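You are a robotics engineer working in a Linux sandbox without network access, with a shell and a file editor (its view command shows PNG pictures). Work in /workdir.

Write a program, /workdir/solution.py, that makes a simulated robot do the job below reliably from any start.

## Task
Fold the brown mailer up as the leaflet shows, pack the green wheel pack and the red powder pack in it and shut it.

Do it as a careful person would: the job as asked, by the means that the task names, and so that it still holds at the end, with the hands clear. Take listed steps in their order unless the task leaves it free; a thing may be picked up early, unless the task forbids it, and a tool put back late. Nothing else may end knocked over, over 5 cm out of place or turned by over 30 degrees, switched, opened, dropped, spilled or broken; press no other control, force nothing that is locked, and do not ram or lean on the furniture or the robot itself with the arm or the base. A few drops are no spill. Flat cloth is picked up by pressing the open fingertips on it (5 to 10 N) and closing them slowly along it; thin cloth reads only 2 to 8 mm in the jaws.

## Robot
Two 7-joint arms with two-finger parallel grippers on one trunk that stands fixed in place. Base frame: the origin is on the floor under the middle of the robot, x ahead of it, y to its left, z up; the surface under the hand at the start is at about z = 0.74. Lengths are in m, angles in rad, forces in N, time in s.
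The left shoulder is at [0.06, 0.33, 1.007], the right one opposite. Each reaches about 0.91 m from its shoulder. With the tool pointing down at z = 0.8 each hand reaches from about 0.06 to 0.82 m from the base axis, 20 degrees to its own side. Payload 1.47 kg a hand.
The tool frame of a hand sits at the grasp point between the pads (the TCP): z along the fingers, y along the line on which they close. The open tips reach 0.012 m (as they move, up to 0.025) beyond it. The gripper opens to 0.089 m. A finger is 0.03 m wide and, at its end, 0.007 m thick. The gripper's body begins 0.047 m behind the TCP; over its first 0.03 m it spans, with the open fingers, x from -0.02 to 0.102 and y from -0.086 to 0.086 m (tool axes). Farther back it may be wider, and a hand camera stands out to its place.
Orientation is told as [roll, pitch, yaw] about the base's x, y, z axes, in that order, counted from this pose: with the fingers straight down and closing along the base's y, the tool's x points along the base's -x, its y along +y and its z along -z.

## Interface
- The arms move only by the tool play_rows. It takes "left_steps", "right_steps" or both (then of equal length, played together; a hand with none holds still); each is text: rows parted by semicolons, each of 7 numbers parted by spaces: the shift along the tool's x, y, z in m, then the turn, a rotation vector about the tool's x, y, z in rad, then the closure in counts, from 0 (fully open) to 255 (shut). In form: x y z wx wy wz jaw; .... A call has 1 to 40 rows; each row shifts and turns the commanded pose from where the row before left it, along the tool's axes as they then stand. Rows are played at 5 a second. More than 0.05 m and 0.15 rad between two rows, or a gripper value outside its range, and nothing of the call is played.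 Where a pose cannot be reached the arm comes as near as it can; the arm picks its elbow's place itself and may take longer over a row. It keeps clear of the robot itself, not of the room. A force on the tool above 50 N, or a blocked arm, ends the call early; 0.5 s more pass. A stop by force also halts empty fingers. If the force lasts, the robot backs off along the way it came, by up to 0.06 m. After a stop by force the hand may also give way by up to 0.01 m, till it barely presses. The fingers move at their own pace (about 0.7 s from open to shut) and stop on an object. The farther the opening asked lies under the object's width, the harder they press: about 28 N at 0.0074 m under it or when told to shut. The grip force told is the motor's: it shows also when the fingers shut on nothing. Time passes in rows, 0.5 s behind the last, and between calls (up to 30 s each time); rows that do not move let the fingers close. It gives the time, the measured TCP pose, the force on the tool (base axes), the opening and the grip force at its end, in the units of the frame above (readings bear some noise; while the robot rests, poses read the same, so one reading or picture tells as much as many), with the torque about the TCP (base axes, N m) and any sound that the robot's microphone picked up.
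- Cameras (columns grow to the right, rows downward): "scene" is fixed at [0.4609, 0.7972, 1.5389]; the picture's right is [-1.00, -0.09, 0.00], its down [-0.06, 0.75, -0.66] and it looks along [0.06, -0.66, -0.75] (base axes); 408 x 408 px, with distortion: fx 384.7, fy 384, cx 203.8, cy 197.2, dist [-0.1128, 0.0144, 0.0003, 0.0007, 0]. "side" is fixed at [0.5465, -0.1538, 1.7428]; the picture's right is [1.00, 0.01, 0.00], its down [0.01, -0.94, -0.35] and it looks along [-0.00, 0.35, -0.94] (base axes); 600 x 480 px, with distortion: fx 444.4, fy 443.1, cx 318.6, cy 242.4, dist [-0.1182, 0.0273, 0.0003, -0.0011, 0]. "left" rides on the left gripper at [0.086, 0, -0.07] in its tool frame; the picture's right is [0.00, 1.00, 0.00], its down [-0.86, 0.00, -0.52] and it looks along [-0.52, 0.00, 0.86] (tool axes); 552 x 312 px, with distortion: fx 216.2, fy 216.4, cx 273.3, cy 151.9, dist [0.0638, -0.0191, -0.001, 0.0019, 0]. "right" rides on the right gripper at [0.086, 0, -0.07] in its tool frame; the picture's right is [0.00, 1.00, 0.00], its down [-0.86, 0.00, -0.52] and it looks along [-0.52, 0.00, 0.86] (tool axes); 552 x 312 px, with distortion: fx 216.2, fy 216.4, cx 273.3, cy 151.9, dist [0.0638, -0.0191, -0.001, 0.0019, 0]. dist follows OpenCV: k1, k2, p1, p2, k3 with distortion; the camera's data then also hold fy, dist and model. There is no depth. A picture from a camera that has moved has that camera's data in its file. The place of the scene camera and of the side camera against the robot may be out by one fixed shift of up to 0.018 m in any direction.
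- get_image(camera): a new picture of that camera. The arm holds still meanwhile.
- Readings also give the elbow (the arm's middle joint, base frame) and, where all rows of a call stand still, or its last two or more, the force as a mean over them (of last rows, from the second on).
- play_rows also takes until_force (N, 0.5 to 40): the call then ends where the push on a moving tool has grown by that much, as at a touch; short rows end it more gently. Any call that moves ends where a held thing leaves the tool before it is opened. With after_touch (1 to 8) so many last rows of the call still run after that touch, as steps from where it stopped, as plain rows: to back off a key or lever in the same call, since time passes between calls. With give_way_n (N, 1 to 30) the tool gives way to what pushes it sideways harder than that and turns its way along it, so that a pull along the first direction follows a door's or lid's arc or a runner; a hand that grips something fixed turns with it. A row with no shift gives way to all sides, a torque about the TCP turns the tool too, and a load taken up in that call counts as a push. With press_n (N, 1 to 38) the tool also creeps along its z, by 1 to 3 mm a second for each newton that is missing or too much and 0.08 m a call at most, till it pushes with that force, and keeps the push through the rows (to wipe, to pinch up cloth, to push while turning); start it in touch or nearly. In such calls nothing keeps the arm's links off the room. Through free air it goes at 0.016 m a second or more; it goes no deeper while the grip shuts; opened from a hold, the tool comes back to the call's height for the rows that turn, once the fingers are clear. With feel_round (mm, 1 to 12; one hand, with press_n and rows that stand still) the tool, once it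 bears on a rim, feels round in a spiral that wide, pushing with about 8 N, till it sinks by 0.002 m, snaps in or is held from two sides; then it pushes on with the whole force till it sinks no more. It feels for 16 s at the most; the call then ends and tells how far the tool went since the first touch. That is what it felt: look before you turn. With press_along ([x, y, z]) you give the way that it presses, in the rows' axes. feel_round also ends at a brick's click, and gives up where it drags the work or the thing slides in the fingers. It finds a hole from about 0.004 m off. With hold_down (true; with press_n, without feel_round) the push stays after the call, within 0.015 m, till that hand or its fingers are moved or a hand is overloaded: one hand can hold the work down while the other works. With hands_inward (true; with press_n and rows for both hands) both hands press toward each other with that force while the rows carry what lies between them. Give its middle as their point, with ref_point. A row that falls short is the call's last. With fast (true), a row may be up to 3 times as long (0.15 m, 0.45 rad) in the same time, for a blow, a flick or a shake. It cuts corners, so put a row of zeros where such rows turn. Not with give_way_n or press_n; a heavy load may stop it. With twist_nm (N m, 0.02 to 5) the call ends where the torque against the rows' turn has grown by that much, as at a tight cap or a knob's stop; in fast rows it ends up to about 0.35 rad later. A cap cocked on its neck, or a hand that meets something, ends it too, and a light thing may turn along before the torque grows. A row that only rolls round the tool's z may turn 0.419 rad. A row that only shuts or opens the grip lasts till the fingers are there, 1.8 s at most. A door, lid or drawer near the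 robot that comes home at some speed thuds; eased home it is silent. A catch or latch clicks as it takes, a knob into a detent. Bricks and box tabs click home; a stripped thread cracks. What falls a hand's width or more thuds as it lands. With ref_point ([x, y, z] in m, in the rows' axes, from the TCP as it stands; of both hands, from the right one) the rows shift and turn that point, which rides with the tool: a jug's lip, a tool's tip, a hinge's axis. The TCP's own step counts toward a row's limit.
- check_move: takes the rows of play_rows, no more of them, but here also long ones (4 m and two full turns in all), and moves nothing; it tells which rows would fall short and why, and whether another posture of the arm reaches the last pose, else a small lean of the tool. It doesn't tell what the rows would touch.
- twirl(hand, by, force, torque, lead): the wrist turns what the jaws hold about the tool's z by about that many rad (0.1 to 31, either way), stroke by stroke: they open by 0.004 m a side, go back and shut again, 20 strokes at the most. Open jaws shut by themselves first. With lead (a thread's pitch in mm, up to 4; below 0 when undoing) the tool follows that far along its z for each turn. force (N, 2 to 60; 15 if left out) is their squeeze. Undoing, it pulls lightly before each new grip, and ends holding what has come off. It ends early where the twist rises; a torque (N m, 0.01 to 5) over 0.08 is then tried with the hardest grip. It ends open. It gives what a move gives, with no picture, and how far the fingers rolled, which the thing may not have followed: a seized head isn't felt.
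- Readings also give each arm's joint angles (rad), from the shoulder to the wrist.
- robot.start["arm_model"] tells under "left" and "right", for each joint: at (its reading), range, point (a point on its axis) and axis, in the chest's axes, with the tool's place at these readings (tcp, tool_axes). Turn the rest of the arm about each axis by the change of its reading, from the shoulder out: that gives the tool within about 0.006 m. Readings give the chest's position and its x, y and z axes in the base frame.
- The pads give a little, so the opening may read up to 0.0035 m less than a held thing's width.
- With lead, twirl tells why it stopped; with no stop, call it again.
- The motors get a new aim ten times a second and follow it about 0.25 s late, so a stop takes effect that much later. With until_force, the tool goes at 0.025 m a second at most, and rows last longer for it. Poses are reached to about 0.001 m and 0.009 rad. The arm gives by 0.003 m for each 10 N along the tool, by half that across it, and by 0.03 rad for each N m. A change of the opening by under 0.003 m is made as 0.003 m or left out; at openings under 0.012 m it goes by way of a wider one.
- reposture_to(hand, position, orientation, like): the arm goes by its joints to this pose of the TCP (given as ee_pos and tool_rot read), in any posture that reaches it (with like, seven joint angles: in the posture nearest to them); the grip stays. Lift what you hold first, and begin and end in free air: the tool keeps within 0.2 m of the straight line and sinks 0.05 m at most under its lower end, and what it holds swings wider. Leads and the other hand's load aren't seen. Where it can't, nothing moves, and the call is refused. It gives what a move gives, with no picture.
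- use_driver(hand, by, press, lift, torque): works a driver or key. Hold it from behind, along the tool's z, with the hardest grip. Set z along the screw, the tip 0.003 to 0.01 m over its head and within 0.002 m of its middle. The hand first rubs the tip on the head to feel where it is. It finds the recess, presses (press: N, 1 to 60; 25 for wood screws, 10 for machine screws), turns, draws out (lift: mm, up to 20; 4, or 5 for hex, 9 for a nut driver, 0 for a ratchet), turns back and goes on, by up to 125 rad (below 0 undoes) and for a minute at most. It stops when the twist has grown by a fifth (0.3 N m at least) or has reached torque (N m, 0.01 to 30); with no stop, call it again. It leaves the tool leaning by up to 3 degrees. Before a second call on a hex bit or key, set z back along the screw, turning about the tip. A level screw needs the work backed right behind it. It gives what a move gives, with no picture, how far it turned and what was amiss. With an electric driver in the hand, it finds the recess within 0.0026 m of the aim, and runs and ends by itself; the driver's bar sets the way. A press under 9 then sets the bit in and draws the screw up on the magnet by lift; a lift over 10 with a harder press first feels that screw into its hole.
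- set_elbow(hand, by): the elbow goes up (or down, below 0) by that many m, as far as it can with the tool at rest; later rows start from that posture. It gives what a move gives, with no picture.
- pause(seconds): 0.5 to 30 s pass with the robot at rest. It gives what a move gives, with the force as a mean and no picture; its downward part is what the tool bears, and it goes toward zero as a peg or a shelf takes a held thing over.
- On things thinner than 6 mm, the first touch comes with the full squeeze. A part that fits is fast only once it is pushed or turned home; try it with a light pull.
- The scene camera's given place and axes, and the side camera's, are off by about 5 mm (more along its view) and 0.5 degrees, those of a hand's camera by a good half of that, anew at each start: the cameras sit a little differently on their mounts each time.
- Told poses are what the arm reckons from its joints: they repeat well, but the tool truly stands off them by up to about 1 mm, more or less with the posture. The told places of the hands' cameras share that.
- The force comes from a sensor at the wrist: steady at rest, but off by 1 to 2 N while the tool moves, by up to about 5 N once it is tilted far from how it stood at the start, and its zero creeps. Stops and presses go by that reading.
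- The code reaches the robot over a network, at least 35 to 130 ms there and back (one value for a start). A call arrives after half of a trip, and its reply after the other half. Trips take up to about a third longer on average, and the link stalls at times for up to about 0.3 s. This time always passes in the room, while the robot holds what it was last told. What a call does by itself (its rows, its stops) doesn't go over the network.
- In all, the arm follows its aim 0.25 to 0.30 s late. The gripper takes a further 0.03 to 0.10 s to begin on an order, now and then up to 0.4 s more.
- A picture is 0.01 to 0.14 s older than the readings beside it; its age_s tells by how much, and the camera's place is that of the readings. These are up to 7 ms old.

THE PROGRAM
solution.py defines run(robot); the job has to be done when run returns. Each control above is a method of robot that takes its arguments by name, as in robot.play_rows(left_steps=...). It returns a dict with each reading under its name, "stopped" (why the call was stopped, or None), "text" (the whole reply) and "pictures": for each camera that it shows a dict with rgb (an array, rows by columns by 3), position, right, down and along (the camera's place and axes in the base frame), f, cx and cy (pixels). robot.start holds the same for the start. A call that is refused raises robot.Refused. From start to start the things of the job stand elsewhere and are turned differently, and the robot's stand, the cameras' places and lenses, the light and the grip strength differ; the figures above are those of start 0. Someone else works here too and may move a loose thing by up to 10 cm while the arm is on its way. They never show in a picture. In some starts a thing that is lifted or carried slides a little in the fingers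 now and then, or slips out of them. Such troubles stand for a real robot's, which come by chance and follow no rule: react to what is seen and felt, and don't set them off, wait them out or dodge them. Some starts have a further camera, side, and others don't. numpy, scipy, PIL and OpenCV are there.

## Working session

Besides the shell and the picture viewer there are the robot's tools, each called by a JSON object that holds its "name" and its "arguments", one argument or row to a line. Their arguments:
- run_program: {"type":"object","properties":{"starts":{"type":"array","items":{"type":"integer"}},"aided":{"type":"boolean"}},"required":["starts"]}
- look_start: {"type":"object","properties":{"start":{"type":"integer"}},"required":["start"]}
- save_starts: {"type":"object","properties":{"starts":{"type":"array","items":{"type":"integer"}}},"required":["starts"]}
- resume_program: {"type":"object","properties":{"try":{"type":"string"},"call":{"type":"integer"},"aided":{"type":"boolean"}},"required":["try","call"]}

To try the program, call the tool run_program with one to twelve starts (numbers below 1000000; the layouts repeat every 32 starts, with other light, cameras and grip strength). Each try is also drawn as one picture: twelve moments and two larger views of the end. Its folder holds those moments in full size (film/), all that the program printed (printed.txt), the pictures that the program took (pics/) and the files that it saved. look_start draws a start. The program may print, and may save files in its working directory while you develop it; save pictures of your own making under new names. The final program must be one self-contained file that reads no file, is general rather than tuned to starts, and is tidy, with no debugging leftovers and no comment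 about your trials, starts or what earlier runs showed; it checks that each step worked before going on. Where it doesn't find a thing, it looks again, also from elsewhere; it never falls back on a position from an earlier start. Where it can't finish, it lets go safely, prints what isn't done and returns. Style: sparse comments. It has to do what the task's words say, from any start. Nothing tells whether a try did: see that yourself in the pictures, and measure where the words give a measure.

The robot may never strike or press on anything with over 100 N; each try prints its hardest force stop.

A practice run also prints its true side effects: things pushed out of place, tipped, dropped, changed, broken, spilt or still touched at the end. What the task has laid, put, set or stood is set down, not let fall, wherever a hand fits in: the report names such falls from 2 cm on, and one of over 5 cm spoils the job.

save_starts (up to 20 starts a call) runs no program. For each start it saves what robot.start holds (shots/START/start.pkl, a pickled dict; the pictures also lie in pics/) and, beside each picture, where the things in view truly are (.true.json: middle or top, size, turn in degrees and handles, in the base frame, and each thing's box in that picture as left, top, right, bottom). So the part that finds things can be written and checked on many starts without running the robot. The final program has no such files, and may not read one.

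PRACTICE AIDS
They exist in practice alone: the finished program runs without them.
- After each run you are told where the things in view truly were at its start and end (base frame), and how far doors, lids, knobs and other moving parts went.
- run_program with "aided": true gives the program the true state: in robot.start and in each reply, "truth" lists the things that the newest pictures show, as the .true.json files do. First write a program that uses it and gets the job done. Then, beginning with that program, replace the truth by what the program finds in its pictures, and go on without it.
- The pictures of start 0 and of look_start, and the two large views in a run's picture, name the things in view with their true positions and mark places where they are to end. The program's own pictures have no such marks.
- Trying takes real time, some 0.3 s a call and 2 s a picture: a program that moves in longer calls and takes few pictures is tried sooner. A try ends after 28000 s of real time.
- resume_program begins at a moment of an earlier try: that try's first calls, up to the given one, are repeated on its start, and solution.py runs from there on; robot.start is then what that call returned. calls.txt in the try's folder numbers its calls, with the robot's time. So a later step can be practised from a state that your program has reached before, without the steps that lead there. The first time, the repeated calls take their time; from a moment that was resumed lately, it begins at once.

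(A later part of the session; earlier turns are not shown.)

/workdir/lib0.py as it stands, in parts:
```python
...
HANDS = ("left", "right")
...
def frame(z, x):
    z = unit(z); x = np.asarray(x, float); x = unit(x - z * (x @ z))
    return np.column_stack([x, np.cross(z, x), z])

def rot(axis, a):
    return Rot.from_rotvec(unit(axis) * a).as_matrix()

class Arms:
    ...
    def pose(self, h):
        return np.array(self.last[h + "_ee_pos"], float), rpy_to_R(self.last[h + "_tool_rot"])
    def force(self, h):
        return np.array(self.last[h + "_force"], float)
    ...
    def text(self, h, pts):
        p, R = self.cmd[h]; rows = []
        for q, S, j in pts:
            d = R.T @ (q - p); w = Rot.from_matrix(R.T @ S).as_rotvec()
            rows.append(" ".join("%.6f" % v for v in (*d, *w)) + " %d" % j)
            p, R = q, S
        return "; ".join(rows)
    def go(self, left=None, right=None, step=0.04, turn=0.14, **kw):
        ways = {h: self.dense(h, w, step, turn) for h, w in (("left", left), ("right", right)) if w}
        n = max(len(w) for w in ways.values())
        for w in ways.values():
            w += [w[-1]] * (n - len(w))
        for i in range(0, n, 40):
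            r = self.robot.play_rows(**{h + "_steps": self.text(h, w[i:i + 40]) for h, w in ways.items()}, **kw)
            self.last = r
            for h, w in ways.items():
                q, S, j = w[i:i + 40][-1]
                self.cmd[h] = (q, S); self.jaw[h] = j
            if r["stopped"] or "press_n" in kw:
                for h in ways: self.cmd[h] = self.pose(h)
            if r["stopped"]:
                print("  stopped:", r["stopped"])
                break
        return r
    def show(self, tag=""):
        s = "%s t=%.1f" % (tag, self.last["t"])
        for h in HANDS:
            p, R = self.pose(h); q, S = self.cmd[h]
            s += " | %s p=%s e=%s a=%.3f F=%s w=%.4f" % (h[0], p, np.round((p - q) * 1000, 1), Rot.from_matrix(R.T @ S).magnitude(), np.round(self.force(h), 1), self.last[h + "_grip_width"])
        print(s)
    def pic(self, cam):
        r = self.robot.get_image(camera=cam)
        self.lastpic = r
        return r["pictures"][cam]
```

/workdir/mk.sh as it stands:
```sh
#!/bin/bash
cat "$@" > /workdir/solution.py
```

```bash
cd /workdir; ls runs/003_start21 runs/003_start21/*/; head -c 1500 runs/003_start21/printed.txt; echo; cut -c1-200 runs/003_start21/calls.txt; ls pics
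```

```text
runs/003_start21:
calls.txt
film
film.png
pics
printed.txt
solution.py

runs/003_start21/film/:
00_0s.png
01_0s.png
02_7s.png
03_7s.png
04_13s.png
05_13s.png
06_19s.png
07_19s.png
08_19s.png
09_19s.png
10_19s.png
11_19s.png

runs/003_start21/pics/:
000_left.json
000_left.png
000_right.json
000_right.png
000_scene.json
000_scene.png
000_side.json
000_side.png
002_right.json
002_right.png
004_right.json
004_right.png
007_right.json
007_right.png
011_right.json
011_right.png
013_right.json
013_right.png
015_right.json
015_right.png
018_right.json
018_right.png
019_scene.json
019_scene.png
020_side.json
020_side.png
/workdir/runs/003_start21 ['.link', 'solution.py', 'printed.txt', 'pics'] ['stopped', 'text', 't', 'left_ee_pos', 'left_tool_rot', 'left_force', 'left_ft_torque', 'left_grip_width', 'left_finger_force', 'left_joint angles', 'left_elbow', 'right_ee_pos', 'right_tool_rot', 'right_force', 'right_ft_torque', 'right_grip_width', 'right_finger_force', 'right_joint angles', 'right_elbow', 'chest position', 'chest axes', 'truth', 'pictures', 'arm_model'] ['Refused', 'start']
[{'name': 'brown mailer', 'centre': [0.587, 0.112, 0.741], 'size': [0.166, 0.108, 0.003], 'yaw': -99.0, 'tilt': 0, 'foot_top_z': [0.74, 0.743]}, {'name': 'green wheel pack', 'centre': [0.621, 0.408, 0.75], 'size': [0.08, 0.048, 0.02], 'yaw': 48.0, 'tilt': 0, 'foot_top_z': [0.74, 0.76]}, {'name': 'brown mailer inside', 'top': [0.591, 0.112, 0.743], 'size': [0.122, 0.081], 'yaw': -99.0}, {'name': 'red powder pack', 'centre': [0.626, -0.313, 0.749], 'size': [0.072, 0.042, 0.018], 'yaw': -95.0, 'tilt': 0, 'foot_top_z': [0.74, 0.758]}, {'name': 'brown mailer left front ear', 'centre': [0.519, 0.227, 0.741], 'handles': [[0.525, 0.245, 0.741]], 'moves': 'turns', 'axis': [0.99, -0.15, 0.0], 'pivot':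 [0.513, 0.204, 0.741], 'now': -0.0, 'shut_open': [90.0, 0.0]}, {'name': 'brown mailer left inner wall', 'centre': [0.614, 0.294, 0.741], 'handles': [[0.618, 0.317, 0.741]], 'moves': 'turns', 'axis': [0.99, -0.15, 0.0], 'pivot': [0.609, 0.264, 0.741], 'now': 0.0, 'shut_open': [90.0, 0.0]}, {'name': 'brown mailer left wall top'
1 3.0 s play_rows
2 3.0 s get_image
3 4.2 s play_rows
4 4.2 s get_image
5 6.5 s play_rows
6 6.5 s get_image
7 9.3 s play_rows
8 12.8 s play_rows
9 12.9 s get_image
10 15.3 s play_rows
11 15.3 s get_image
12 16.9 s play_rows
13 16.9 s get_image
14 18.7 s play_rows
15 18.8 s get_image
16 18.8 s get_image
17 18.9 s get_image
```

```bash
cd /workdir; cat > mont.py <<'E'
import sys
from PIL import Image, ImageDraw
# usage: mont.py out cols width files...
out,cols,w=sys.argv[1],int(sys.argv[2]),int(sys.argv[3])
ims=[]
for f in sys.argv[4:]:
    crop=None
    if '@' in f:
        f,c=f.split('@'); crop=tuple(int(x) for x in c.split(','))
    im=Image.open(f).convert('RGB')
    if crop: im=im.crop(crop)
    im=im.resize((w,int(im.height*w/im.width)),Image.LANCZOS)
    ImageDraw.Draw(im).text((4,4),f.split('/')[-1][:-4],fill=(255,0,0))
    ims.append(im)
rows=[ims[i:i+cols] for i in range(0,len(ims),cols)]
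H=sum(max(i.height for i in r) for r in rows)
W=Image.new('RGB',(w*cols,H)); y=0
for r in rows:
    for k,i in enumerate(r): W.paste(i,(k*w,y))
    y+=max(i.height for i in r)
W.save(out)
E
p=runs/003_start21/pics; python3 mont.py v/a.png 2 800 $p/002_right.png $p/004_right.png $p/011_right.png $p/018_right.png $p/019_scene.png $p/020_side.png
```

```text
(no output)
```

View /workdir/v/a.png

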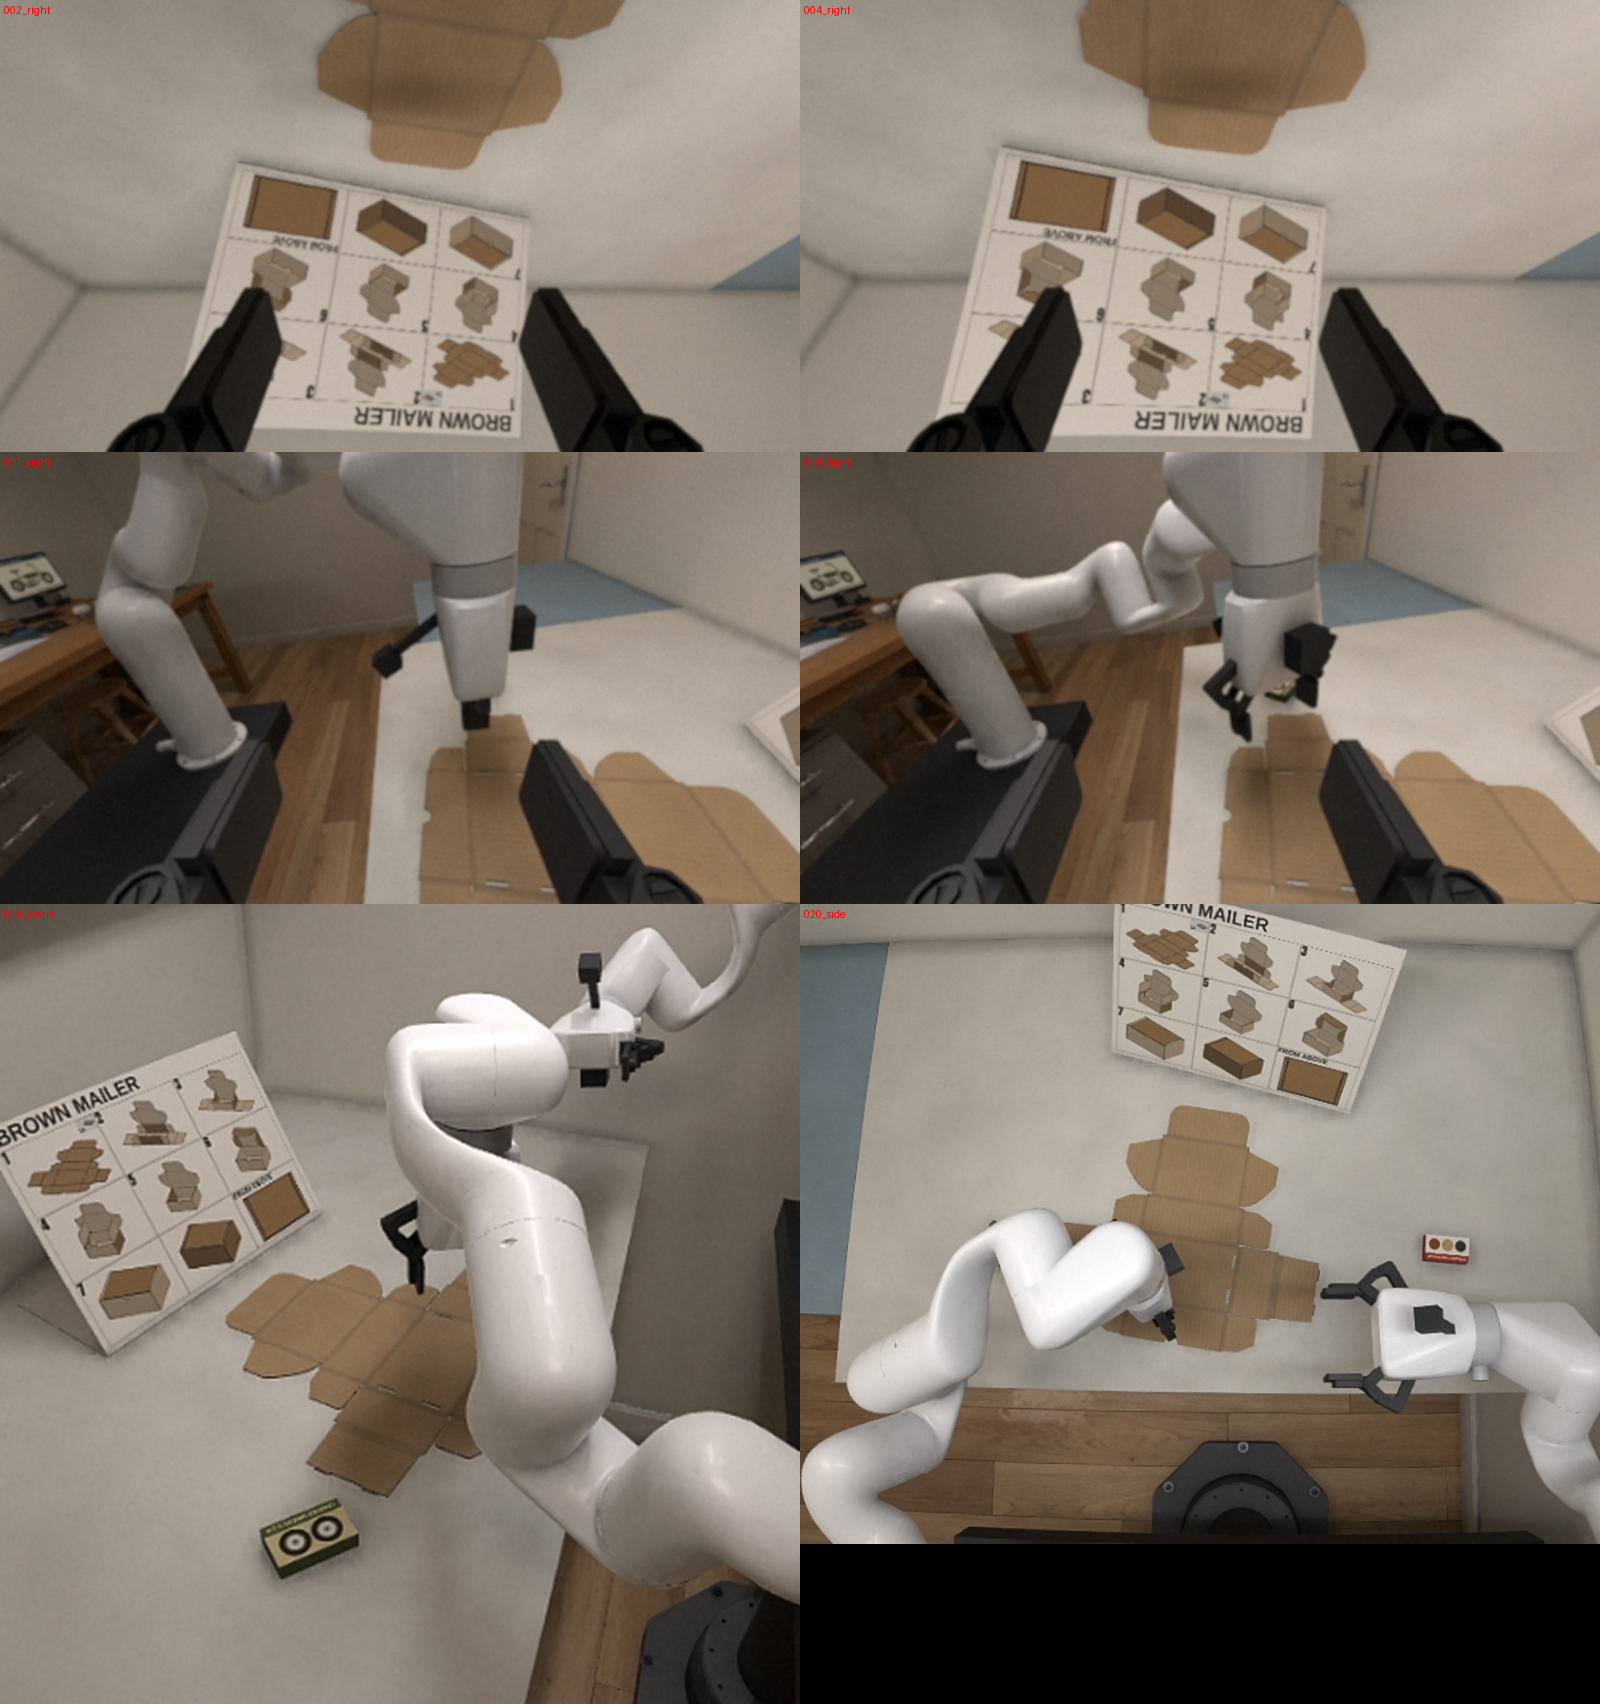

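```bash
cd /workdir; cat > leaf.py <<'E'
import pickle,numpy as np,cv2
def load(s):
    d=pickle.load(open(f'shots/{s}/start.pkl','rb'));c=d['pictures']['side']
    K=np.array([[c['f'],0,c['cx']],[0,c['fy'],c['cy']],[0,0,1]]);K2=K.copy();K2[:2]*=3
    m1,m2=cv2.initUndistortRectifyMap(K,c['dist'],None,K2,(1800,1440),cv2.CV_32FC1)
    return cv2.remap(c['rgb'],m1,m2,cv2.INTER_LANCZOS4)
ref=load(14)
src=np.float32([[275,-10],[452,55],[395,170],[238,110]])*1.2*3
Hm=cv2.getPerspectiveTransform(src,np.float32([[0,0],[1500,0],[1500,1100],[0,1100]]))
ref=cv2.warpPerspective(ref,Hm,(1500,1100),flags=cv2.INTER_CUBIC)
sift=cv2.SIFT_create();g=cv2.cvtColor(ref,cv2.COLOR_RGB2GRAY);sm=cv2.resize(g,None,fx=.4,fy=.4,interpolation=cv2.INTER_AREA)
k0,d0=sift.detectAndCompute(sm,None);acc=[]
for s in range(32):
    im=load(s);gi=cv2.cvtColor(im,cv2.COLOR_RGB2GRAY);k,d=sift.detectAndCompute(gi,None)
    ms=[a for a,b in cv2.BFMatcher().knnMatch(d0,d,2) if a.distance<.75*b.distance]
    if len(ms)<15: continue
    H,inl=cv2.findHomography(np.float32([k0[m.queryIdx].pt for m in ms])*2.5,np.float32([k[m.trainIdx].pt for m in ms]),cv2.RANSAC,3)
    if inl.sum()<25: continue
    w=cv2.warpPerspective(im,H,(1500,1100),flags=cv2.INTER_CUBIC+cv2.WARP_INVERSE_MAP).astype(np.float32)
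    acc.append(w/np.median(w[400:1000,200:1300],axis=(0,1))*220)
m=np.median(acc,0).astype(np.float32);print(len(acc))
m=m+1.5*(m-cv2.GaussianBlur(m,(0,0),4))
cv2.imwrite('v/a.png',np.clip(m,0,255).astype(np.uint8)[...,::-1])
E
python3 leaf.py
```

```text
32
```

View /workdir/v/a.png

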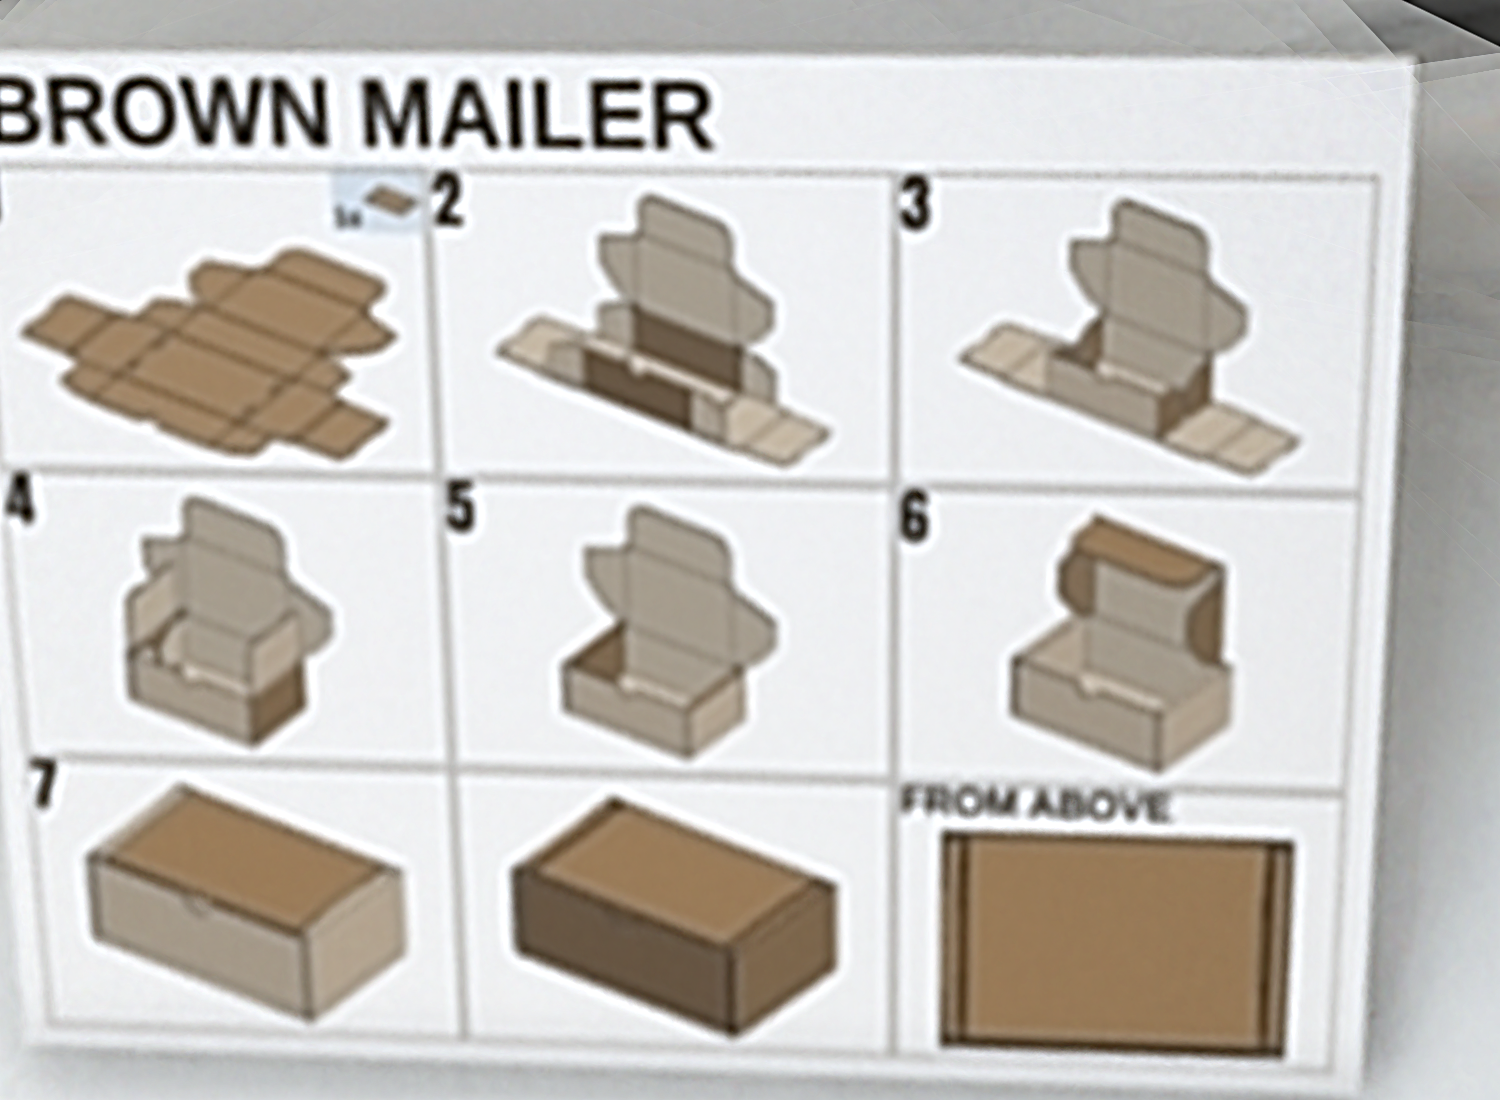

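```bash
cd /workdir; python3 - <<'E'
s=open('lib0.py').read()
s=s.replace('''            if r["stopped"] or "press_n" in kw:
                for h in ways: self.cmd[h] = self.pose(h)
''','''            if r["stopped"] or "press_n" in kw:
                for h in ways: self.cmd[h] = self.pose(h)
            extra = [l for l in r["text"].split("\\n") if not l.startswith(("t:", "left_", "right_", "chest", "left joints", "right joints"))]
            if extra: print("  >>", extra)
            if any("short" in l or "reach" in l for l in extra):
                for h in ways: self.cmd[h] = self.pose(h)
''')
s+='''
def truth(r):
    return {t["name"].replace("brown mailer ", ""): t for t in r.get("truth", [])}

SHORT = {"front wall": "F", "back wall": "B", "lid": "LID", "tuck flap": "TUCK", "left front ear": "lfe", "right front ear": "rfe", "left back ear": "lbe", "right back ear": "rbe",
         "left outer wall": "lo", "left wall top": "lt", "left inner wall": "li", "right outer wall": "ro", "right wall top": "rt", "right inner wall": "ri", "left lid wing": "lw", "right lid wing": "rw"}

def angles(r):
    T = truth(r); m = T.get("brown mailer")
    s = "M%s y%s t%s " % (m["centre"], m["yaw"], m["tilt"]) if m else ""
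    return s + " ".join("%s=%.0f" % (v, T[k]["now"]) for k, v in SHORT.items() if k in T and abs(T[k]["now"]) > 0.5)

class Box:
    def __init__(self, x, y, yaw, z=0.74):
        self.o = np.array([x, y, z]); self.yaw = yaw; self.R = rot([0, 0, 1], yaw)
    def p(self, x, y, z):
        return self.o + self.R @ np.array([x, y, z]) / 1000
    def v(self, x, y, z):
        return self.R @ np.array([x, y, z], float)
    def inv(self, p):
        return self.R.T @ (np.asarray(p) - self.o) * 1000

def true_box(r):
    T = truth(r); m = T["brown mailer"]; yaw = np.radians(m["yaw"])
    for a, b in (("left inner wall", "right inner wall"), ("left wall top", "right wall top"), ("left outer wall", "right outer wall")):
        if a in T and b in T:
            d = np.array(T[b]["pivot"]) - T[a]["pivot"]; yaw = np.arctan2(d[1], d[0]); break
    return Box(m["centre"][0], m["centre"][1], yaw)
'''
open('lib0.py','w').write(s)
E
cat > exp/e2.py <<'E'
def run(robot):
    A = Arms(robot); B = true_box(robot.start)
    def st(tag):
        A.show(tag); print("      ", angles(A.last))
    # right: tool x toward the front of the box, closing along the box's x
    RR = frame([0,0,-1], B.v(0,-1,0))
    RL = frame(B.v(0.35,0,-1), B.v(0,-1,0))
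    A.go(left=[(B.p(-40,0,120),RL,255)], right=[(B.p(260,0,100),RR,0)]); st('above')
    A.go(right=[(B.p(280,0,35),RR,0)])
    A.go(right=[(B.p(280,0,0),RR,0)],until_force=3,step=0.003); st('touch open')
    A.go(right=[(B.p(280,0,40),RR,0),(B.p(280,0,40),RR,255)]); A.go(right=[(B.p(280,0,40),RR,255)]*3); st('shut')
    A.go(right=[(B.p(280,0,10),RR,255)],until_force=3,step=0.002); st('touch shut')
    A.go(right=[(A.cmd['right'][0],RR,255)]*3); st('rest')
    zt=B.inv(A.pose('right')[0])[2]
    A.go(right=[(B.p(280,0,40),RR,255)]); st('up')
    A.go(left=[(B.p(-30,0,40),RL,255)])
    A.go(left=[(B.p(-30,0,15),RL,255)],until_force=3,step=0.002); st('touch floor')
    A.go(left=[(A.cmd['left'][0],RL,255)]*5,press_n=15,press_along=list(RL.T@[0,0,-1]),hold_down=True); st('hold')
    z=zt+0.7
    A.go(right=[(B.p(232,0,z),RR,255)]); st('beside')
    A.go(right=[(B.p(215,0,z),RR,255)],until_force=3,step=0.001); st('edge')
    print(B.inv(A.pose('right')[0]))
    x=B.inv(A.pose('right')[0])[0]
    A.pic('right')
    for dz,dx in ((2,0.3),(5,0.6),(10,1),(20,2.5),(30,5)):
        A.go(right=[(B.p(x-dx,0,z+dz),RR,255)],step=0.002); st('lift %d'%dz)
    A.pic('right');A.pic('side');A.pic('scene')
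E
./mk.sh lib0.py exp/e2.py
```

```text
(no output)
```

{"name": "run_program", "arguments": {
  "starts": [16],
  "aided": true
}}

```text
start 16: the program ran to its end; ended at 30 s after 22 calls; force stops 0; side effects: ml box is still touched; picture: runs/004_start16/film.png
truly, at the start (base frame, m): brown mailer middle [0.496, 0.01, 0.741], turned -77.0 degrees; green wheel pack middle [0.481, 0.347, 0.75], turned 61.0 degrees; brown mailer inside top [0.499, 0.011, 0.743], turned -77.0 degrees; red powder pack middle [0.504, -0.293, 0.749], turned -54.0 degrees; brown mailer left inner wall middle [0.454, 0.189, 0.741], turned to 0.0 degrees (shut 90.0, open 0.0); brown mailer left wall top middle [0.462, 0.156, 0.741], turned to 0.0 degrees (shut 90.0, open 0.0); brown mailer left outer wall middle [0.47, 0.122, 0.741], turned to -0.0 degrees (shut 90.0, open 0.0); brown mailer left back ear middle [0.554, 0.13, 0.741], turned to 0.0 degrees (shut 90.0, open 0.0); brown mailer left front ear middle [0.39, 0.092, 0.741], turned to -0.0 degrees (shut 90.0, open 0.0); brown mailer left lid wing middle [0.639, 0.141, 0.741], turned to 0.0 degrees (shut 90.0, open 0.0); brown mailer back wall middle [0.579, 0.029, 0.741], turned to -0.0 degrees (shut 90.0, open 0.0); brown mailer front wall middle [0.413, -0.01, 0.741], turned to 0.0 degrees (shut 90.0, open 0.0); brown mailer right front ear middle [0.437, -0.11, 0.741], turned to -0.0 degrees (shut 90.0, open 0.0); brown mailer right inner wall middle [0.537, -0.17, 0.741], turned to 0.0 degrees (shut 90.0, open 0.0); brown mailer right wall top middle [0.529, -0.136, 0.741], turned to 0.0 degrees (shut 90.0, open 0.0); brown mailer right outer wall middle [0.522, -0.102, 0.741], turned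 to -0.0 degrees (shut 90.0, open 0.0)
truly, at the end (base frame, m): brown mailer middle [0.497, 0.009, 0.741], turned -77.0 degrees; green wheel pack middle [0.481, 0.347, 0.75], turned 61.0 degrees; brown mailer inside top [0.501, 0.01, 0.743], turned -77.0 degrees; red powder pack middle [0.504, -0.293, 0.749], turned -54.0 degrees; brown mailer right inner wall middle [0.539, -0.17, 0.742], turned to 0.4 degrees (shut 90.0, open 0.0); brown mailer right wall top middle [0.531, -0.137, 0.742], turned to 0.3 degrees (shut 90.0, open 0.0); brown mailer left outer wall middle [0.471, 0.121, 0.741], turned to 0.0 degrees (shut 90.0, open 0.0); brown mailer back wall middle [0.58, 0.028, 0.741], turned to 0.0 degrees (shut 90.0, open 0.0); brown mailer front wall middle [0.414, -0.01, 0.742], turned to 0.0 degrees (shut 90.0, open 0.0); brown mailer right outer wall middle [0.523, -0.103, 0.741], turned to 0.0 degrees (shut 90.0, open 0.0); brown mailer left back ear middle [0.555, 0.129, 0.742], turned to 0.0 degrees (shut 90.0, open 0.0); brown mailer left front ear middle [0.391, 0.091, 0.742], turned to 0.0 degrees (shut 90.0, open 0.0); brown mailer left wall top middle [0.463, 0.155, 0.742], turned to -0.0 degrees (shut 90.0, open 0.0); brown mailer right front ear middle [0.438, -0.111, 0.742], turned to 0.0 degrees (shut 90.0, open 0.0); brown mailer right back ear middle [0.602, -0.073, 0.742], turned to 0.0 degrees (shut 90.0, open 0.0); brown mailer left inner wall middle [0.455, 0.188, 0.742], turned to -0.0 degrees (shut 90.0, open 0.0)
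truly, parts that move: brown mailer left inner wall turns from 90 (shut) to 0 (open) degrees: 0 at the start, 0 to 0 on the way, -0 at the end; brown mailer left wall top turns from 90 (shut) to 0 (open) degrees: 0 at the start, 0 to 0 on the way, -0 at the end; brown mailer left outer wall turns from 90 (shut) to 0 (open) degrees: -0 at the start, -0 to -0 on the way, 0 at the end; brown mailer left back ear turns from 90 (shut) to 0 (open) degrees: 0 at the start, 0 to 0 on the way, 0 at the end; brown mailer left front ear turns from 90 (shut) to 0 (open) degrees: -0 at the start, -0 to -0 on the way, 0 at the end; brown mailer left lid wing turns from 90 (shut) to 0 (open) degrees: 0 at the start, 0 to 0 on the way, 0 at the end; brown mailer back wall turns from 90 (shut) to 0 (open) degrees: -0 at the start, -0 to -0 on the way, 0 at the end; brown mailer front wall turns from 90 (shut) to 0 (open) degrees: 0 at the start, 0 to 0 on the way, 0 at the end
ed pose now lies on the row's line, as far along as the tool got
touch floor t=17.4 | l p=[0.4889 0.0387 0.7675] e=[0. 0. 0.] a=0.000 F=[-0.4  0.   0.7] w=0.0000 | r p=[ 0.5588 -0.2624  0.7796] e=[-0.2  0.4 -0.4] a=0.002 F=[-0.2  0.   0. ] w=0.0000
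       M[0.496, 0.009, 0.741] y-77.0 t0 
hold t=19.0 | l p=[0.4898 0.0381 0.7664] e=[0. 0. 0.] a=0.000 F=[-4.6  2.4 14.4] w=0.0000 | r p=[ 0.5586 -0.2624  0.7798] e=[-0.4  0.4 -0.2] a=0.003 F=[-0.3 -0.1  0. ] w=0.0000
       M[0.496, 0.009, 0.741] y-77.0 t0 
beside t=19.9 | l p=[0.4899 0.0381 0.7664] e=[0.1 0.  0. ] a=0.000 F=[-5.6  2.5 15.1] w=0.0000 | r p=[ 0.5479 -0.2152  0.7654] e=[-0.3  0.9  0.1] a=0.003 F=[ 0.  -0.1 -0.2] w=0.0000
       M[0.496, 0.009, 0.741] y-77.0 t0 
  >> ["stopped in row 14 (right hand): the force on the tool changed by as much as was asked; the commanded pose now lies on the row's line, as far along as the tool got"]
  stopped: stopped in row 14 (right hand): the force on the tool changed by as much as was asked; the commanded pose now lies on the row's line, as far along as the tool got
edge t=23.4 | l p=[0.49   0.038  0.7664] e=[ 0.2 -0.1  0. ] a=0.002 F=[-4.9  2.6 14.7] w=0.0000 | r p=[ 0.5455 -0.2057  0.7653] e=[0. 0. 0.] a=0.000 F=[ 0.9 -1.7 -0.1] w=0.0000
       M[0.496, 0.009, 0.741] y-77.0 t0 
[221.3067  -0.2698  25.3   ]
lift 2 t=24.4 | l p=[0.49   0.038  0.7664] e=[ 0.2 -0.1  0. ] a=0.002 F=[-5.1  2.6 14.7] w=0.0000 | r p=[ 0.5458 -0.2058  0.7664] e=[ 0.1 -0.5 -0.9] a=0.002 F=[ 0.  -2.5 -0.1] w=0.0000
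       M[0.496, 0.009, 0.741] y-77.0 t0 ro=1
lift 5 t=25.4 | l p=[0.4901 0.038  0.7664] e=[ 0.3 -0.1  0. ] a=0.002 F=[-4.9  2.6 14.7] w=0.0000 | r p=[ 0.5457 -0.2056  0.7697] e=[ 0.1 -0.5 -0.6] a=0.002 F=[-0.5 -2.5  0. ] w=0.0000
       M[0.497, 0.009, 0.741] y-77.0 t0 ro=1 rt=1 ri=1
lift 10 t=26.5 | l p=[0.4902 0.038  0.7664] e=[ 0.4 -0.1  0. ] a=0.002 F=[-4.8  2.3 14.4] w=0.0000 | r p=[ 0.546  -0.2051  0.7745] e=[ 0.5 -0.4 -0.8] a=0.004 F=[-0.2 -2.6  0.1] w=0.0000
       M[0.497, 0.009, 0.741] y-77.0 t0 ro=2 rt=2 ri=2
lift 20 t=28.3 | l p=[0.4902 0.038  0.7664] e=[ 0.4 -0.1  0. ] a=0.002 F=[-4.6  2.4 14.5] w=0.0000 | r p=[ 0.5455 -0.2036  0.7857] e=[ 0.3 -0.4  0.4] a=0.002 F=[-0.5 -1.6 -0.1] w=0.0000
       M[0.497, 0.009, 0.741] y-77.0 t0 ro=6 rt=4 ri=4
lift 30 t=30.1 | l p=[0.4903 0.0379 0.7664] e=[ 0.5 -0.2  0. ] a=0.003 F=[-4.6  2.3 14.4] w=0.0000 | r p=[ 0.5448 -0.2004  0.7956] e=[0.2 0.4 0.3] a=0.002 F=[-0.1  0.2 -0.1] w=0.0000
       M[0.497, 0.009, 0.741] y-77.0 t0
```

```bash
cd /workdir; grep -v '^       M\|stopped' runs/004_start16/printed.txt | head -7 | cut -c1-230; p=runs/004_start16/pics; ls $p | grep png; python3 mont.py v/a.png 2 700 $(ls $p/0*png | tail -4)
```

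```text
above t=2.0 | l p=[0.4863 0.0492 0.8602] e=[-0.7  0.2  0.2] a=0.005 F=[ 0.1 -0.3  0. ] w=0.0000 | r p=[ 0.5541 -0.2426  0.84  ] e=[-0.4  0.7  0. ] a=0.006 F=[0.  0.8 0. ] w=0.0888
touch open t=5.5 | l p=[0.487  0.0485 0.8601] e=[-0.  -0.5  0.1] a=0.005 F=[-0.1 -0.2  0. ] w=0.0000 | r p=[ 0.5591 -0.2629  0.7523] e=[0. 0. 0.] a=0.000 F=[-0.2 -0.3  0.8] w=0.0888
shut t=9.1 | l p=[0.487  0.0485 0.8601] e=[-0.  -0.5  0.1] a=0.005 F=[-0.2 -0.1  0.3] w=0.0000 | r p=[ 0.5586 -0.2631  0.7797] e=[-0.4 -0.3 -0.3] a=0.004 F=[-0.2  0.1  0.2] w=0.0000
touch shut t=11.6 | l p=[0.487  0.0485 0.8601] e=[-0.  -0.5  0.1] a=0.005 F=[-0.3 -0.1  0.2] w=0.0000 | r p=[ 0.5585 -0.2633  0.7646] e=[0. 0. 0.] a=0.000 F=[-0.3 -0.1  0.6] w=0.0000
rest t=12.8 | l p=[0.487  0.0485 0.8601] e=[-0.  -0.5  0.1] a=0.005 F=[-0.3 -0.1  0. ] w=0.0000 | r p=[ 0.5585 -0.2632  0.7646] e=[0.  0.1 0. ] a=0.004 F=[-0.2  0.   0.1] w=0.0000
up t=13.8 | l p=[0.487  0.0484 0.8601] e=[-0.  -0.6  0.1] a=0.005 F=[0.  0.  0.1] w=0.0000 | r p=[ 0.5598 -0.2629  0.7799] e=[ 0.8 -0.1 -0.1] a=0.003 F=[-0.2 -0.3 -0.1] w=0.0000
touch floor t=17.4 | l p=[0.4889 0.0387 0.7675] e=[0. 0. 0.] a=0.000 F=[-0.4  0.   0.7] w=0.0000 | r p=[ 0.5588 -0.2624  0.7796] e=[-0.2  0.4 -0.4] a=0.002 F=[-0.2  0.   0. ] w=0.0000
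000_left.png
000_right.png
000_scene.png
000_side.png
018_right.png
025_right.png
026_side.png
027_scene.png
```

View /workdir/v/a.png

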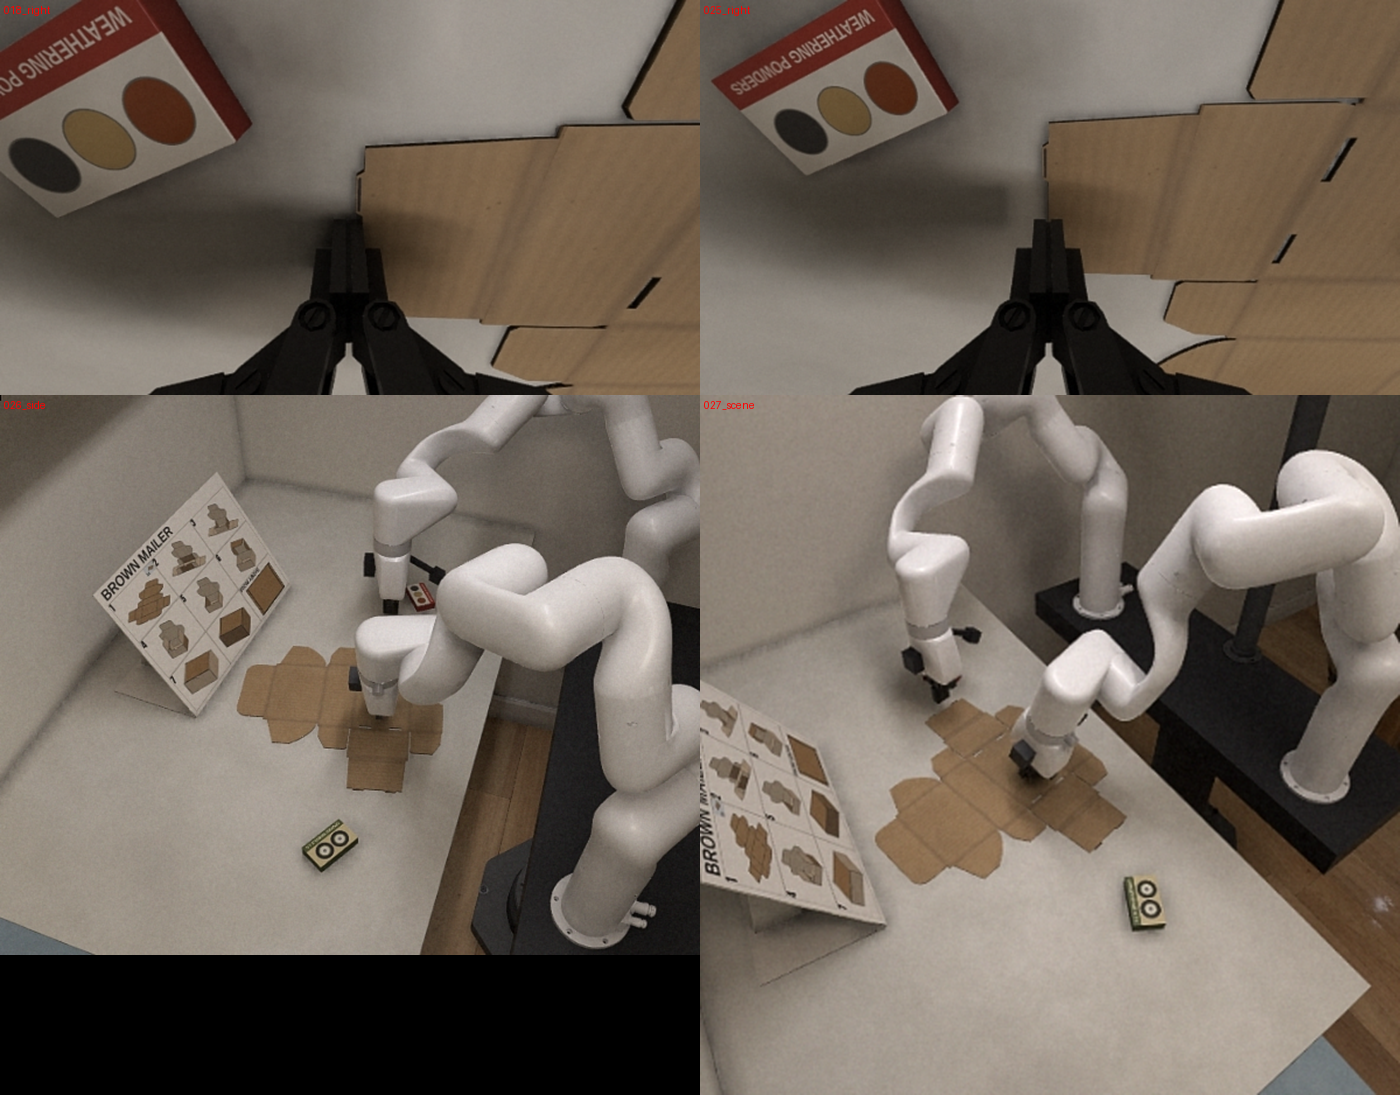

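```bash
cd /workdir; python3 - <<'E'
s=open('lib0.py').read()
s=s.replace('''            if extra: print("  >>", extra)
''','''            if extra and "as much as was asked" not in extra[0]: print("  >>", [e[:200] for e in extra])
''').replace('''                print("  stopped:", r["stopped"])
''','')
s+='''
TIP = 24.6
class Rig(Arms):
    """tip-based moves in the box frame (mm)"""
    def tcp(self, pt, R, off=(0, 0, 0)):
        return self.B.p(*pt) - R @ (np.array([0, 0, TIP]) + off) / 1000
    def tip(self, h, off=(0, 0, 0)):
        p, R = self.pose(h)
        return self.B.inv(p + R @ (np.array([0, 0, TIP]) + off) / 1000)
    def ori(self, z, x):
        return frame(self.B.v(*z), self.B.v(*x))
    def st(self, tag, hands=HANDS):
        s = "%-10s t=%.0f" % (tag, self.last["t"])
        for h in hands:
            p, R = self.pose(h); q, S = self.cmd[h]
            s += " %s%s F%s" % (h[0], np.round(self.tip(h), 1), np.round(self.B.R.T @ self.force(h), 1))
            e = np.linalg.norm(p - q) * 1000
            if e > 1.5: s += " ERR%.1f" % e
            if 0.0005 < self.last[h + "_grip_width"] < 0.088: s += " w%.1f" % (self.last[h + "_grip_width"] * 1000)
        print(s, "|", angles(self.last))
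    def one(self, h, way, **kw):
        return self.go(**{h: way}, **kw)
    def still(self, h, n=2):
        return self.one(h, [self.cmd[h]] * n)
    def hold(self, h, pt, R, n=15, jaw=255):
        self.one(h, [(self.tcp((pt[0], pt[1], pt[2] + 8), R), R, jaw)])
        self.one(h, [(self.tcp((pt[0], pt[1], pt[2] - 4), R), R, jaw)], until_force=3, step=0.002)
        self.one(h, [self.cmd[h]] * 5, press_n=n, press_along=list(R.T @ [0, 0, -1]), hold_down=True)
'''
open('lib0.py','w').write(s)
E
cat > exp/e3.py <<'E'
def run(robot):
    A = Rig(robot); B = A.B = true_box(robot.start)
    RR = A.ori([0,0,-1], [1,0,0])
    RL = A.ori([0.45,-0.1,-1], [0,-1,0])
    A.go(left=[(A.tcp((-60,35,100),RL),RL,255)], right=[(A.tcp((55,-135,100),RR),RR,255)]); A.st('above')
    A.hold('left',(-60,35,5),RL); A.st('hold')
    X=55; off=np.array([0,-6.3*np.sign((RR.T@B.v(0,-1,0))[1]),0])
    W=lambda y,z:(A.tcp((X,y,z),RR,off),RR,255)
    A.one('right',[W(-124,10),W(-124,0.8)],step=0.02); A.st('beside')
    A.one('right',[W(-112,0.8)],until_force=3,step=0.001); A.st('edge')
    y0=A.tip('right',off)[1]; print('edge',y0); L=62.7
    A.pic('right');A.pic('side')
    def path(th):
        t=np.radians(th)
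        if th<=90:
            s=np.interp(th,[0,35,90],[0,1,15]); sq=np.interp(th,[0,35,60,90],[1,1,0,0])
            return W(y0+L*(1-np.cos(t))+sq-1.5*np.sin(t), 0.8+L*np.sin(t)-s)
        r=48
        return W(y0+L-r*np.cos(t)-1.5*np.sin(t), 1.5+r*np.sin(t)-1.5*np.cos(t))
    last=0
    for th in (10,20,30,45,60):
        A.one('right',[path(a) for a in np.arange(last+2.5,th+.1,2.5)]); A.st('fold %d'%th,['right']); last=th
    for th in (75,90,105,120,140,160,175):
        A.one('right',[path(a) for a in np.arange(last+5,th+.1,5)]); A.still('right',3);A.st('fold %d'%th,['right'])
        back=[a for a in np.arange(th-5,90,-10)]
        A.one('right',[path(a) for a in back]+[W(-70,45),W(-100,30),W(-120,20)],step=0.01); A.st('  free',['right'])
        A.last=robot.pause(seconds=5); A.st('  later',['right'])
        A.one('right',[path(60)],step=0.01); last=60
    A.pic('right');A.pic('side');A.pic('scene')
E
./mk.sh lib0.py exp/e3.py
```

```text
(no output)
```

{"name": "run_program", "arguments": {
  "starts": [16],
  "aided": true
}}

```text
start 16: the program ran to its end; ended at 110 s after 54 calls; force stops 0; side effects: ml box is still touched; picture: runs/005_start16/film.png
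truly, at the start (base frame, m): brown mailer middle [0.496, 0.01, 0.741], turned -77.0 degrees; green wheel pack middle [0.481, 0.347, 0.75], turned 61.0 degrees; brown mailer inside top [0.499, 0.011, 0.743], turned -77.0 degrees; red powder pack middle [0.504, -0.293, 0.749], turned -54.0 degrees; brown mailer left inner wall middle [0.454, 0.189, 0.741], turned to 0.0 degrees (shut 90.0, open 0.0); brown mailer left wall top middle [0.462, 0.156, 0.741], turned to 0.0 degrees (shut 90.0, open 0.0); brown mailer left outer wall middle [0.47, 0.122, 0.741], turned to -0.0 degrees (shut 90.0, open 0.0); brown mailer left back ear middle [0.554, 0.13, 0.741], turned to 0.0 degrees (shut 90.0, open 0.0); brown mailer left front ear middle [0.39, 0.092, 0.741], turned to -0.0 degrees (shut 90.0, open 0.0); brown mailer left lid wing middle [0.639, 0.141, 0.741], turned to 0.0 degrees (shut 90.0, open 0.0); brown mailer back wall middle [0.579, 0.029, 0.741], turned to -0.0 degrees (shut 90.0, open 0.0); brown mailer front wall middle [0.413, -0.01, 0.741], turned to 0.0 degrees (shut 90.0, open 0.0); brown mailer right front ear middle [0.437, -0.11, 0.741], turned to -0.0 degrees (shut 90.0, open 0.0); brown mailer right inner wall middle [0.537, -0.17, 0.741], turned to 0.0 degrees (shut 90.0, open 0.0); brown mailer right wall top middle [0.529, -0.136, 0.741], turned to 0.0 degrees (shut 90.0, open 0.0); brown mailer right outer wall middle [0.522, -0.102, 0.741], turned to -0.0 degrees (shut 90.0, open 0.0)
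truly, at the end (base frame, m): brown mailer middle [0.498, 0.009, 0.742], turned -77.0 degrees; green wheel pack middle [0.481, 0.347, 0.75], turned 61.0 degrees; brown mailer inside top [0.502, 0.01, 0.743], turned -77.0 degrees; red powder pack middle [0.504, -0.293, 0.749], turned -54.0 degrees; brown mailer left back ear middle [0.557, 0.129, 0.742], turned to 0.1 degrees (shut 90.0, open 0.0); brown mailer left outer wall middle [0.473, 0.122, 0.742], turned to 0.0 degrees (shut 90.0, open 0.0); brown mailer back wall middle [0.581, 0.028, 0.741], turned to 0.0 degrees (shut 90.0, open 0.0); brown mailer left wall top middle [0.465, 0.156, 0.742], turned to -0.0 degrees (shut 90.0, open 0.0); brown mailer right front ear middle [0.438, -0.11, 0.742], turned to -0.0 degrees (shut 90.0, open 0.0); brown mailer front wall middle [0.415, -0.009, 0.742], turned to -0.0 degrees (shut 90.0, open 0.0); brown mailer left inner wall middle [0.458, 0.189, 0.742], turned to -0.0 degrees (shut 90.0, open 0.0); brown mailer left front ear middle [0.393, 0.092, 0.742], turned to -0.0 degrees (shut 90.0, open 0.0); brown mailer left lid wing middle [0.643, 0.139, 0.741], turned to 0.0 degrees (shut 90.0, open 0.0); brown mailer lid middle [0.663, 0.046, 0.742], turned to -0.0 degrees (shut 90.0, open 0.0); brown mailer right outer wall middle [0.523, -0.103, 0.742], turned to 0.0 degrees (shut 90.0, open 0.0); brown mailer right back ear middle [0.602, -0.074, 0.742], turned to -0.0 degrees (shut 90.0, open 0.0)
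truly, parts that move: brown mailer left inner wall turns from 90 (shut) to 0 (open) degrees: 0 at the start, 0 to 0 on the way, -0 at the end; brown mailer left wall top turns from 90 (shut) to 0 (open) degrees: 0 at the start, 0 to 0 on the way, -0 at the end; brown mailer left outer wall turns from 90 (shut) to 0 (open) degrees: -0 at the start, -0 to -0 on the way, 0 at the end; brown mailer left back ear turns from 90 (shut) to 0 (open) degrees: 0 at the start, 0 to 0.1 on the way, 0.1 at the end; brown mailer left front ear turns from 90 (shut) to 0 (open) degrees: -0 at the start, -0 to -0 on the way, -0 at the end; brown mailer left lid wing turns from 90 (shut) to 0 (open) degrees: 0 at the start, 0 to 0 on the way, 0 at the end; brown mailer back wall turns from 90 (shut) to 0 (open) degrees: -0 at the start, -0 to 0.1 on the way, 0 at the end; brown mailer front wall turns from 90 (shut) to 0 (open) degrees: 0 at the start, 0 to 0 on the way, -0 at the end
=82 r[  66.3 -138.7   61.4] F[-0.4  0.2  0.1] | M[0.498, 0.009, 0.742] y-77.0 t0 
  >> ['right hand out of reach, approached as far as the arm can: row 1 (row 1: joint 7 at its end (1 is at the shoulder); short by 0.007 m and 0.087 rad)']
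  >> ['right hand out of reach, approached as far as the arm can: row 1 (row 1: joint 7 at its end (1 is at the shoulder); short by 0.008 m and 0.087 rad)']
fold 140   t=84 r[  66.3 -138.7   61.4] F[-0.2  0.3  0.2] | M[0.498, 0.009, 0.742] y-77.0 t0 
  >> ['right hand out of reach, approached as far as the arm can: row 1 (row 1: joint 7 at its end (1 is at the shoulder); short by 0.009 m and 0.035 rad)']
  free     t=85 r[  66.3 -138.7   61.4] F[-0.2  0.4  0. ] | M[0.498, 0.009, 0.742] y-77.0 t0 
  later    t=91 r[  66.3 -138.7   61.4] F[-0.1  0.2  0. ] | M[0.498, 0.009, 0.742] y-77.0 t0 
  >> ['right hand out of reach, approached as far as the arm can: row 1 (row 1: joint 7 at its end (1 is at the shoulder); short by 0.007 m and 0.087 rad)']
  >> ['right hand out of reach, approached as far as the arm can: row 1 (row 1: joint 7 at its end (1 is at the shoulder); short by 0.008 m and 0.087 rad)']
fold 160   t=93 r[  66.3 -138.7   61.4] F[-0.2  0.4  0.1] | M[0.498, 0.009, 0.742] y-77.0 t0 
  >> ['right hand out of reach, approached as far as the arm can: row 1 (row 1: joint 7 at its end (1 is at the shoulder); short by 0.01 m and 0.035 rad)']
  free     t=94 r[  66.3 -138.7   61.4] F[-0.2  0.4  0. ] | M[0.498, 0.009, 0.742] y-77.0 t0 
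  later    t=100 r[  66.3 -138.7   61.4] F[-0.1  0.4  0. ] | M[0.498, 0.009, 0.742] y-77.0 t0 
  >> ['right hand out of reach, approached as far as the arm can: row 1 (row 1: joint 7 at its end (1 is at the shoulder); short by 0.007 m and 0.087 rad)']
  >> ['right hand out of reach, approached as far as the arm can: row 1 (row 1: joint 7 at its end (1 is at the shoulder); short by 0.008 m and 0.087 rad)']
fold 175   t=102 r[  66.3 -138.7   61.4] F[-0.   0.3  0. ] | M[0.498, 0.009, 0.742] y-77.0 t0 
  >> ['right hand out of reach, approached as far as the arm can: row 1 (row 1: joint 7 at its end (1 is at the shoulder); short by 0.01 m and 0.017 rad)']
  free     t=103 r[  66.3 -138.7   61.4] F[-0.2  0.1  0. ] | M[0.498, 0.009, 0.742] y-77.0 t0 
  later    t=109 r[  66.3 -138.7   61.4] F[-0.1  0.4 -0.1] | M[0.498, 0.009, 0.742] y-77.0 t0 
  >> ['right hand out of reach, approached as far as the arm can: row 1 (row 1: joint 7 at its end (1 is at the shoulder); short by 0.007 m and 0.087 rad)']
```

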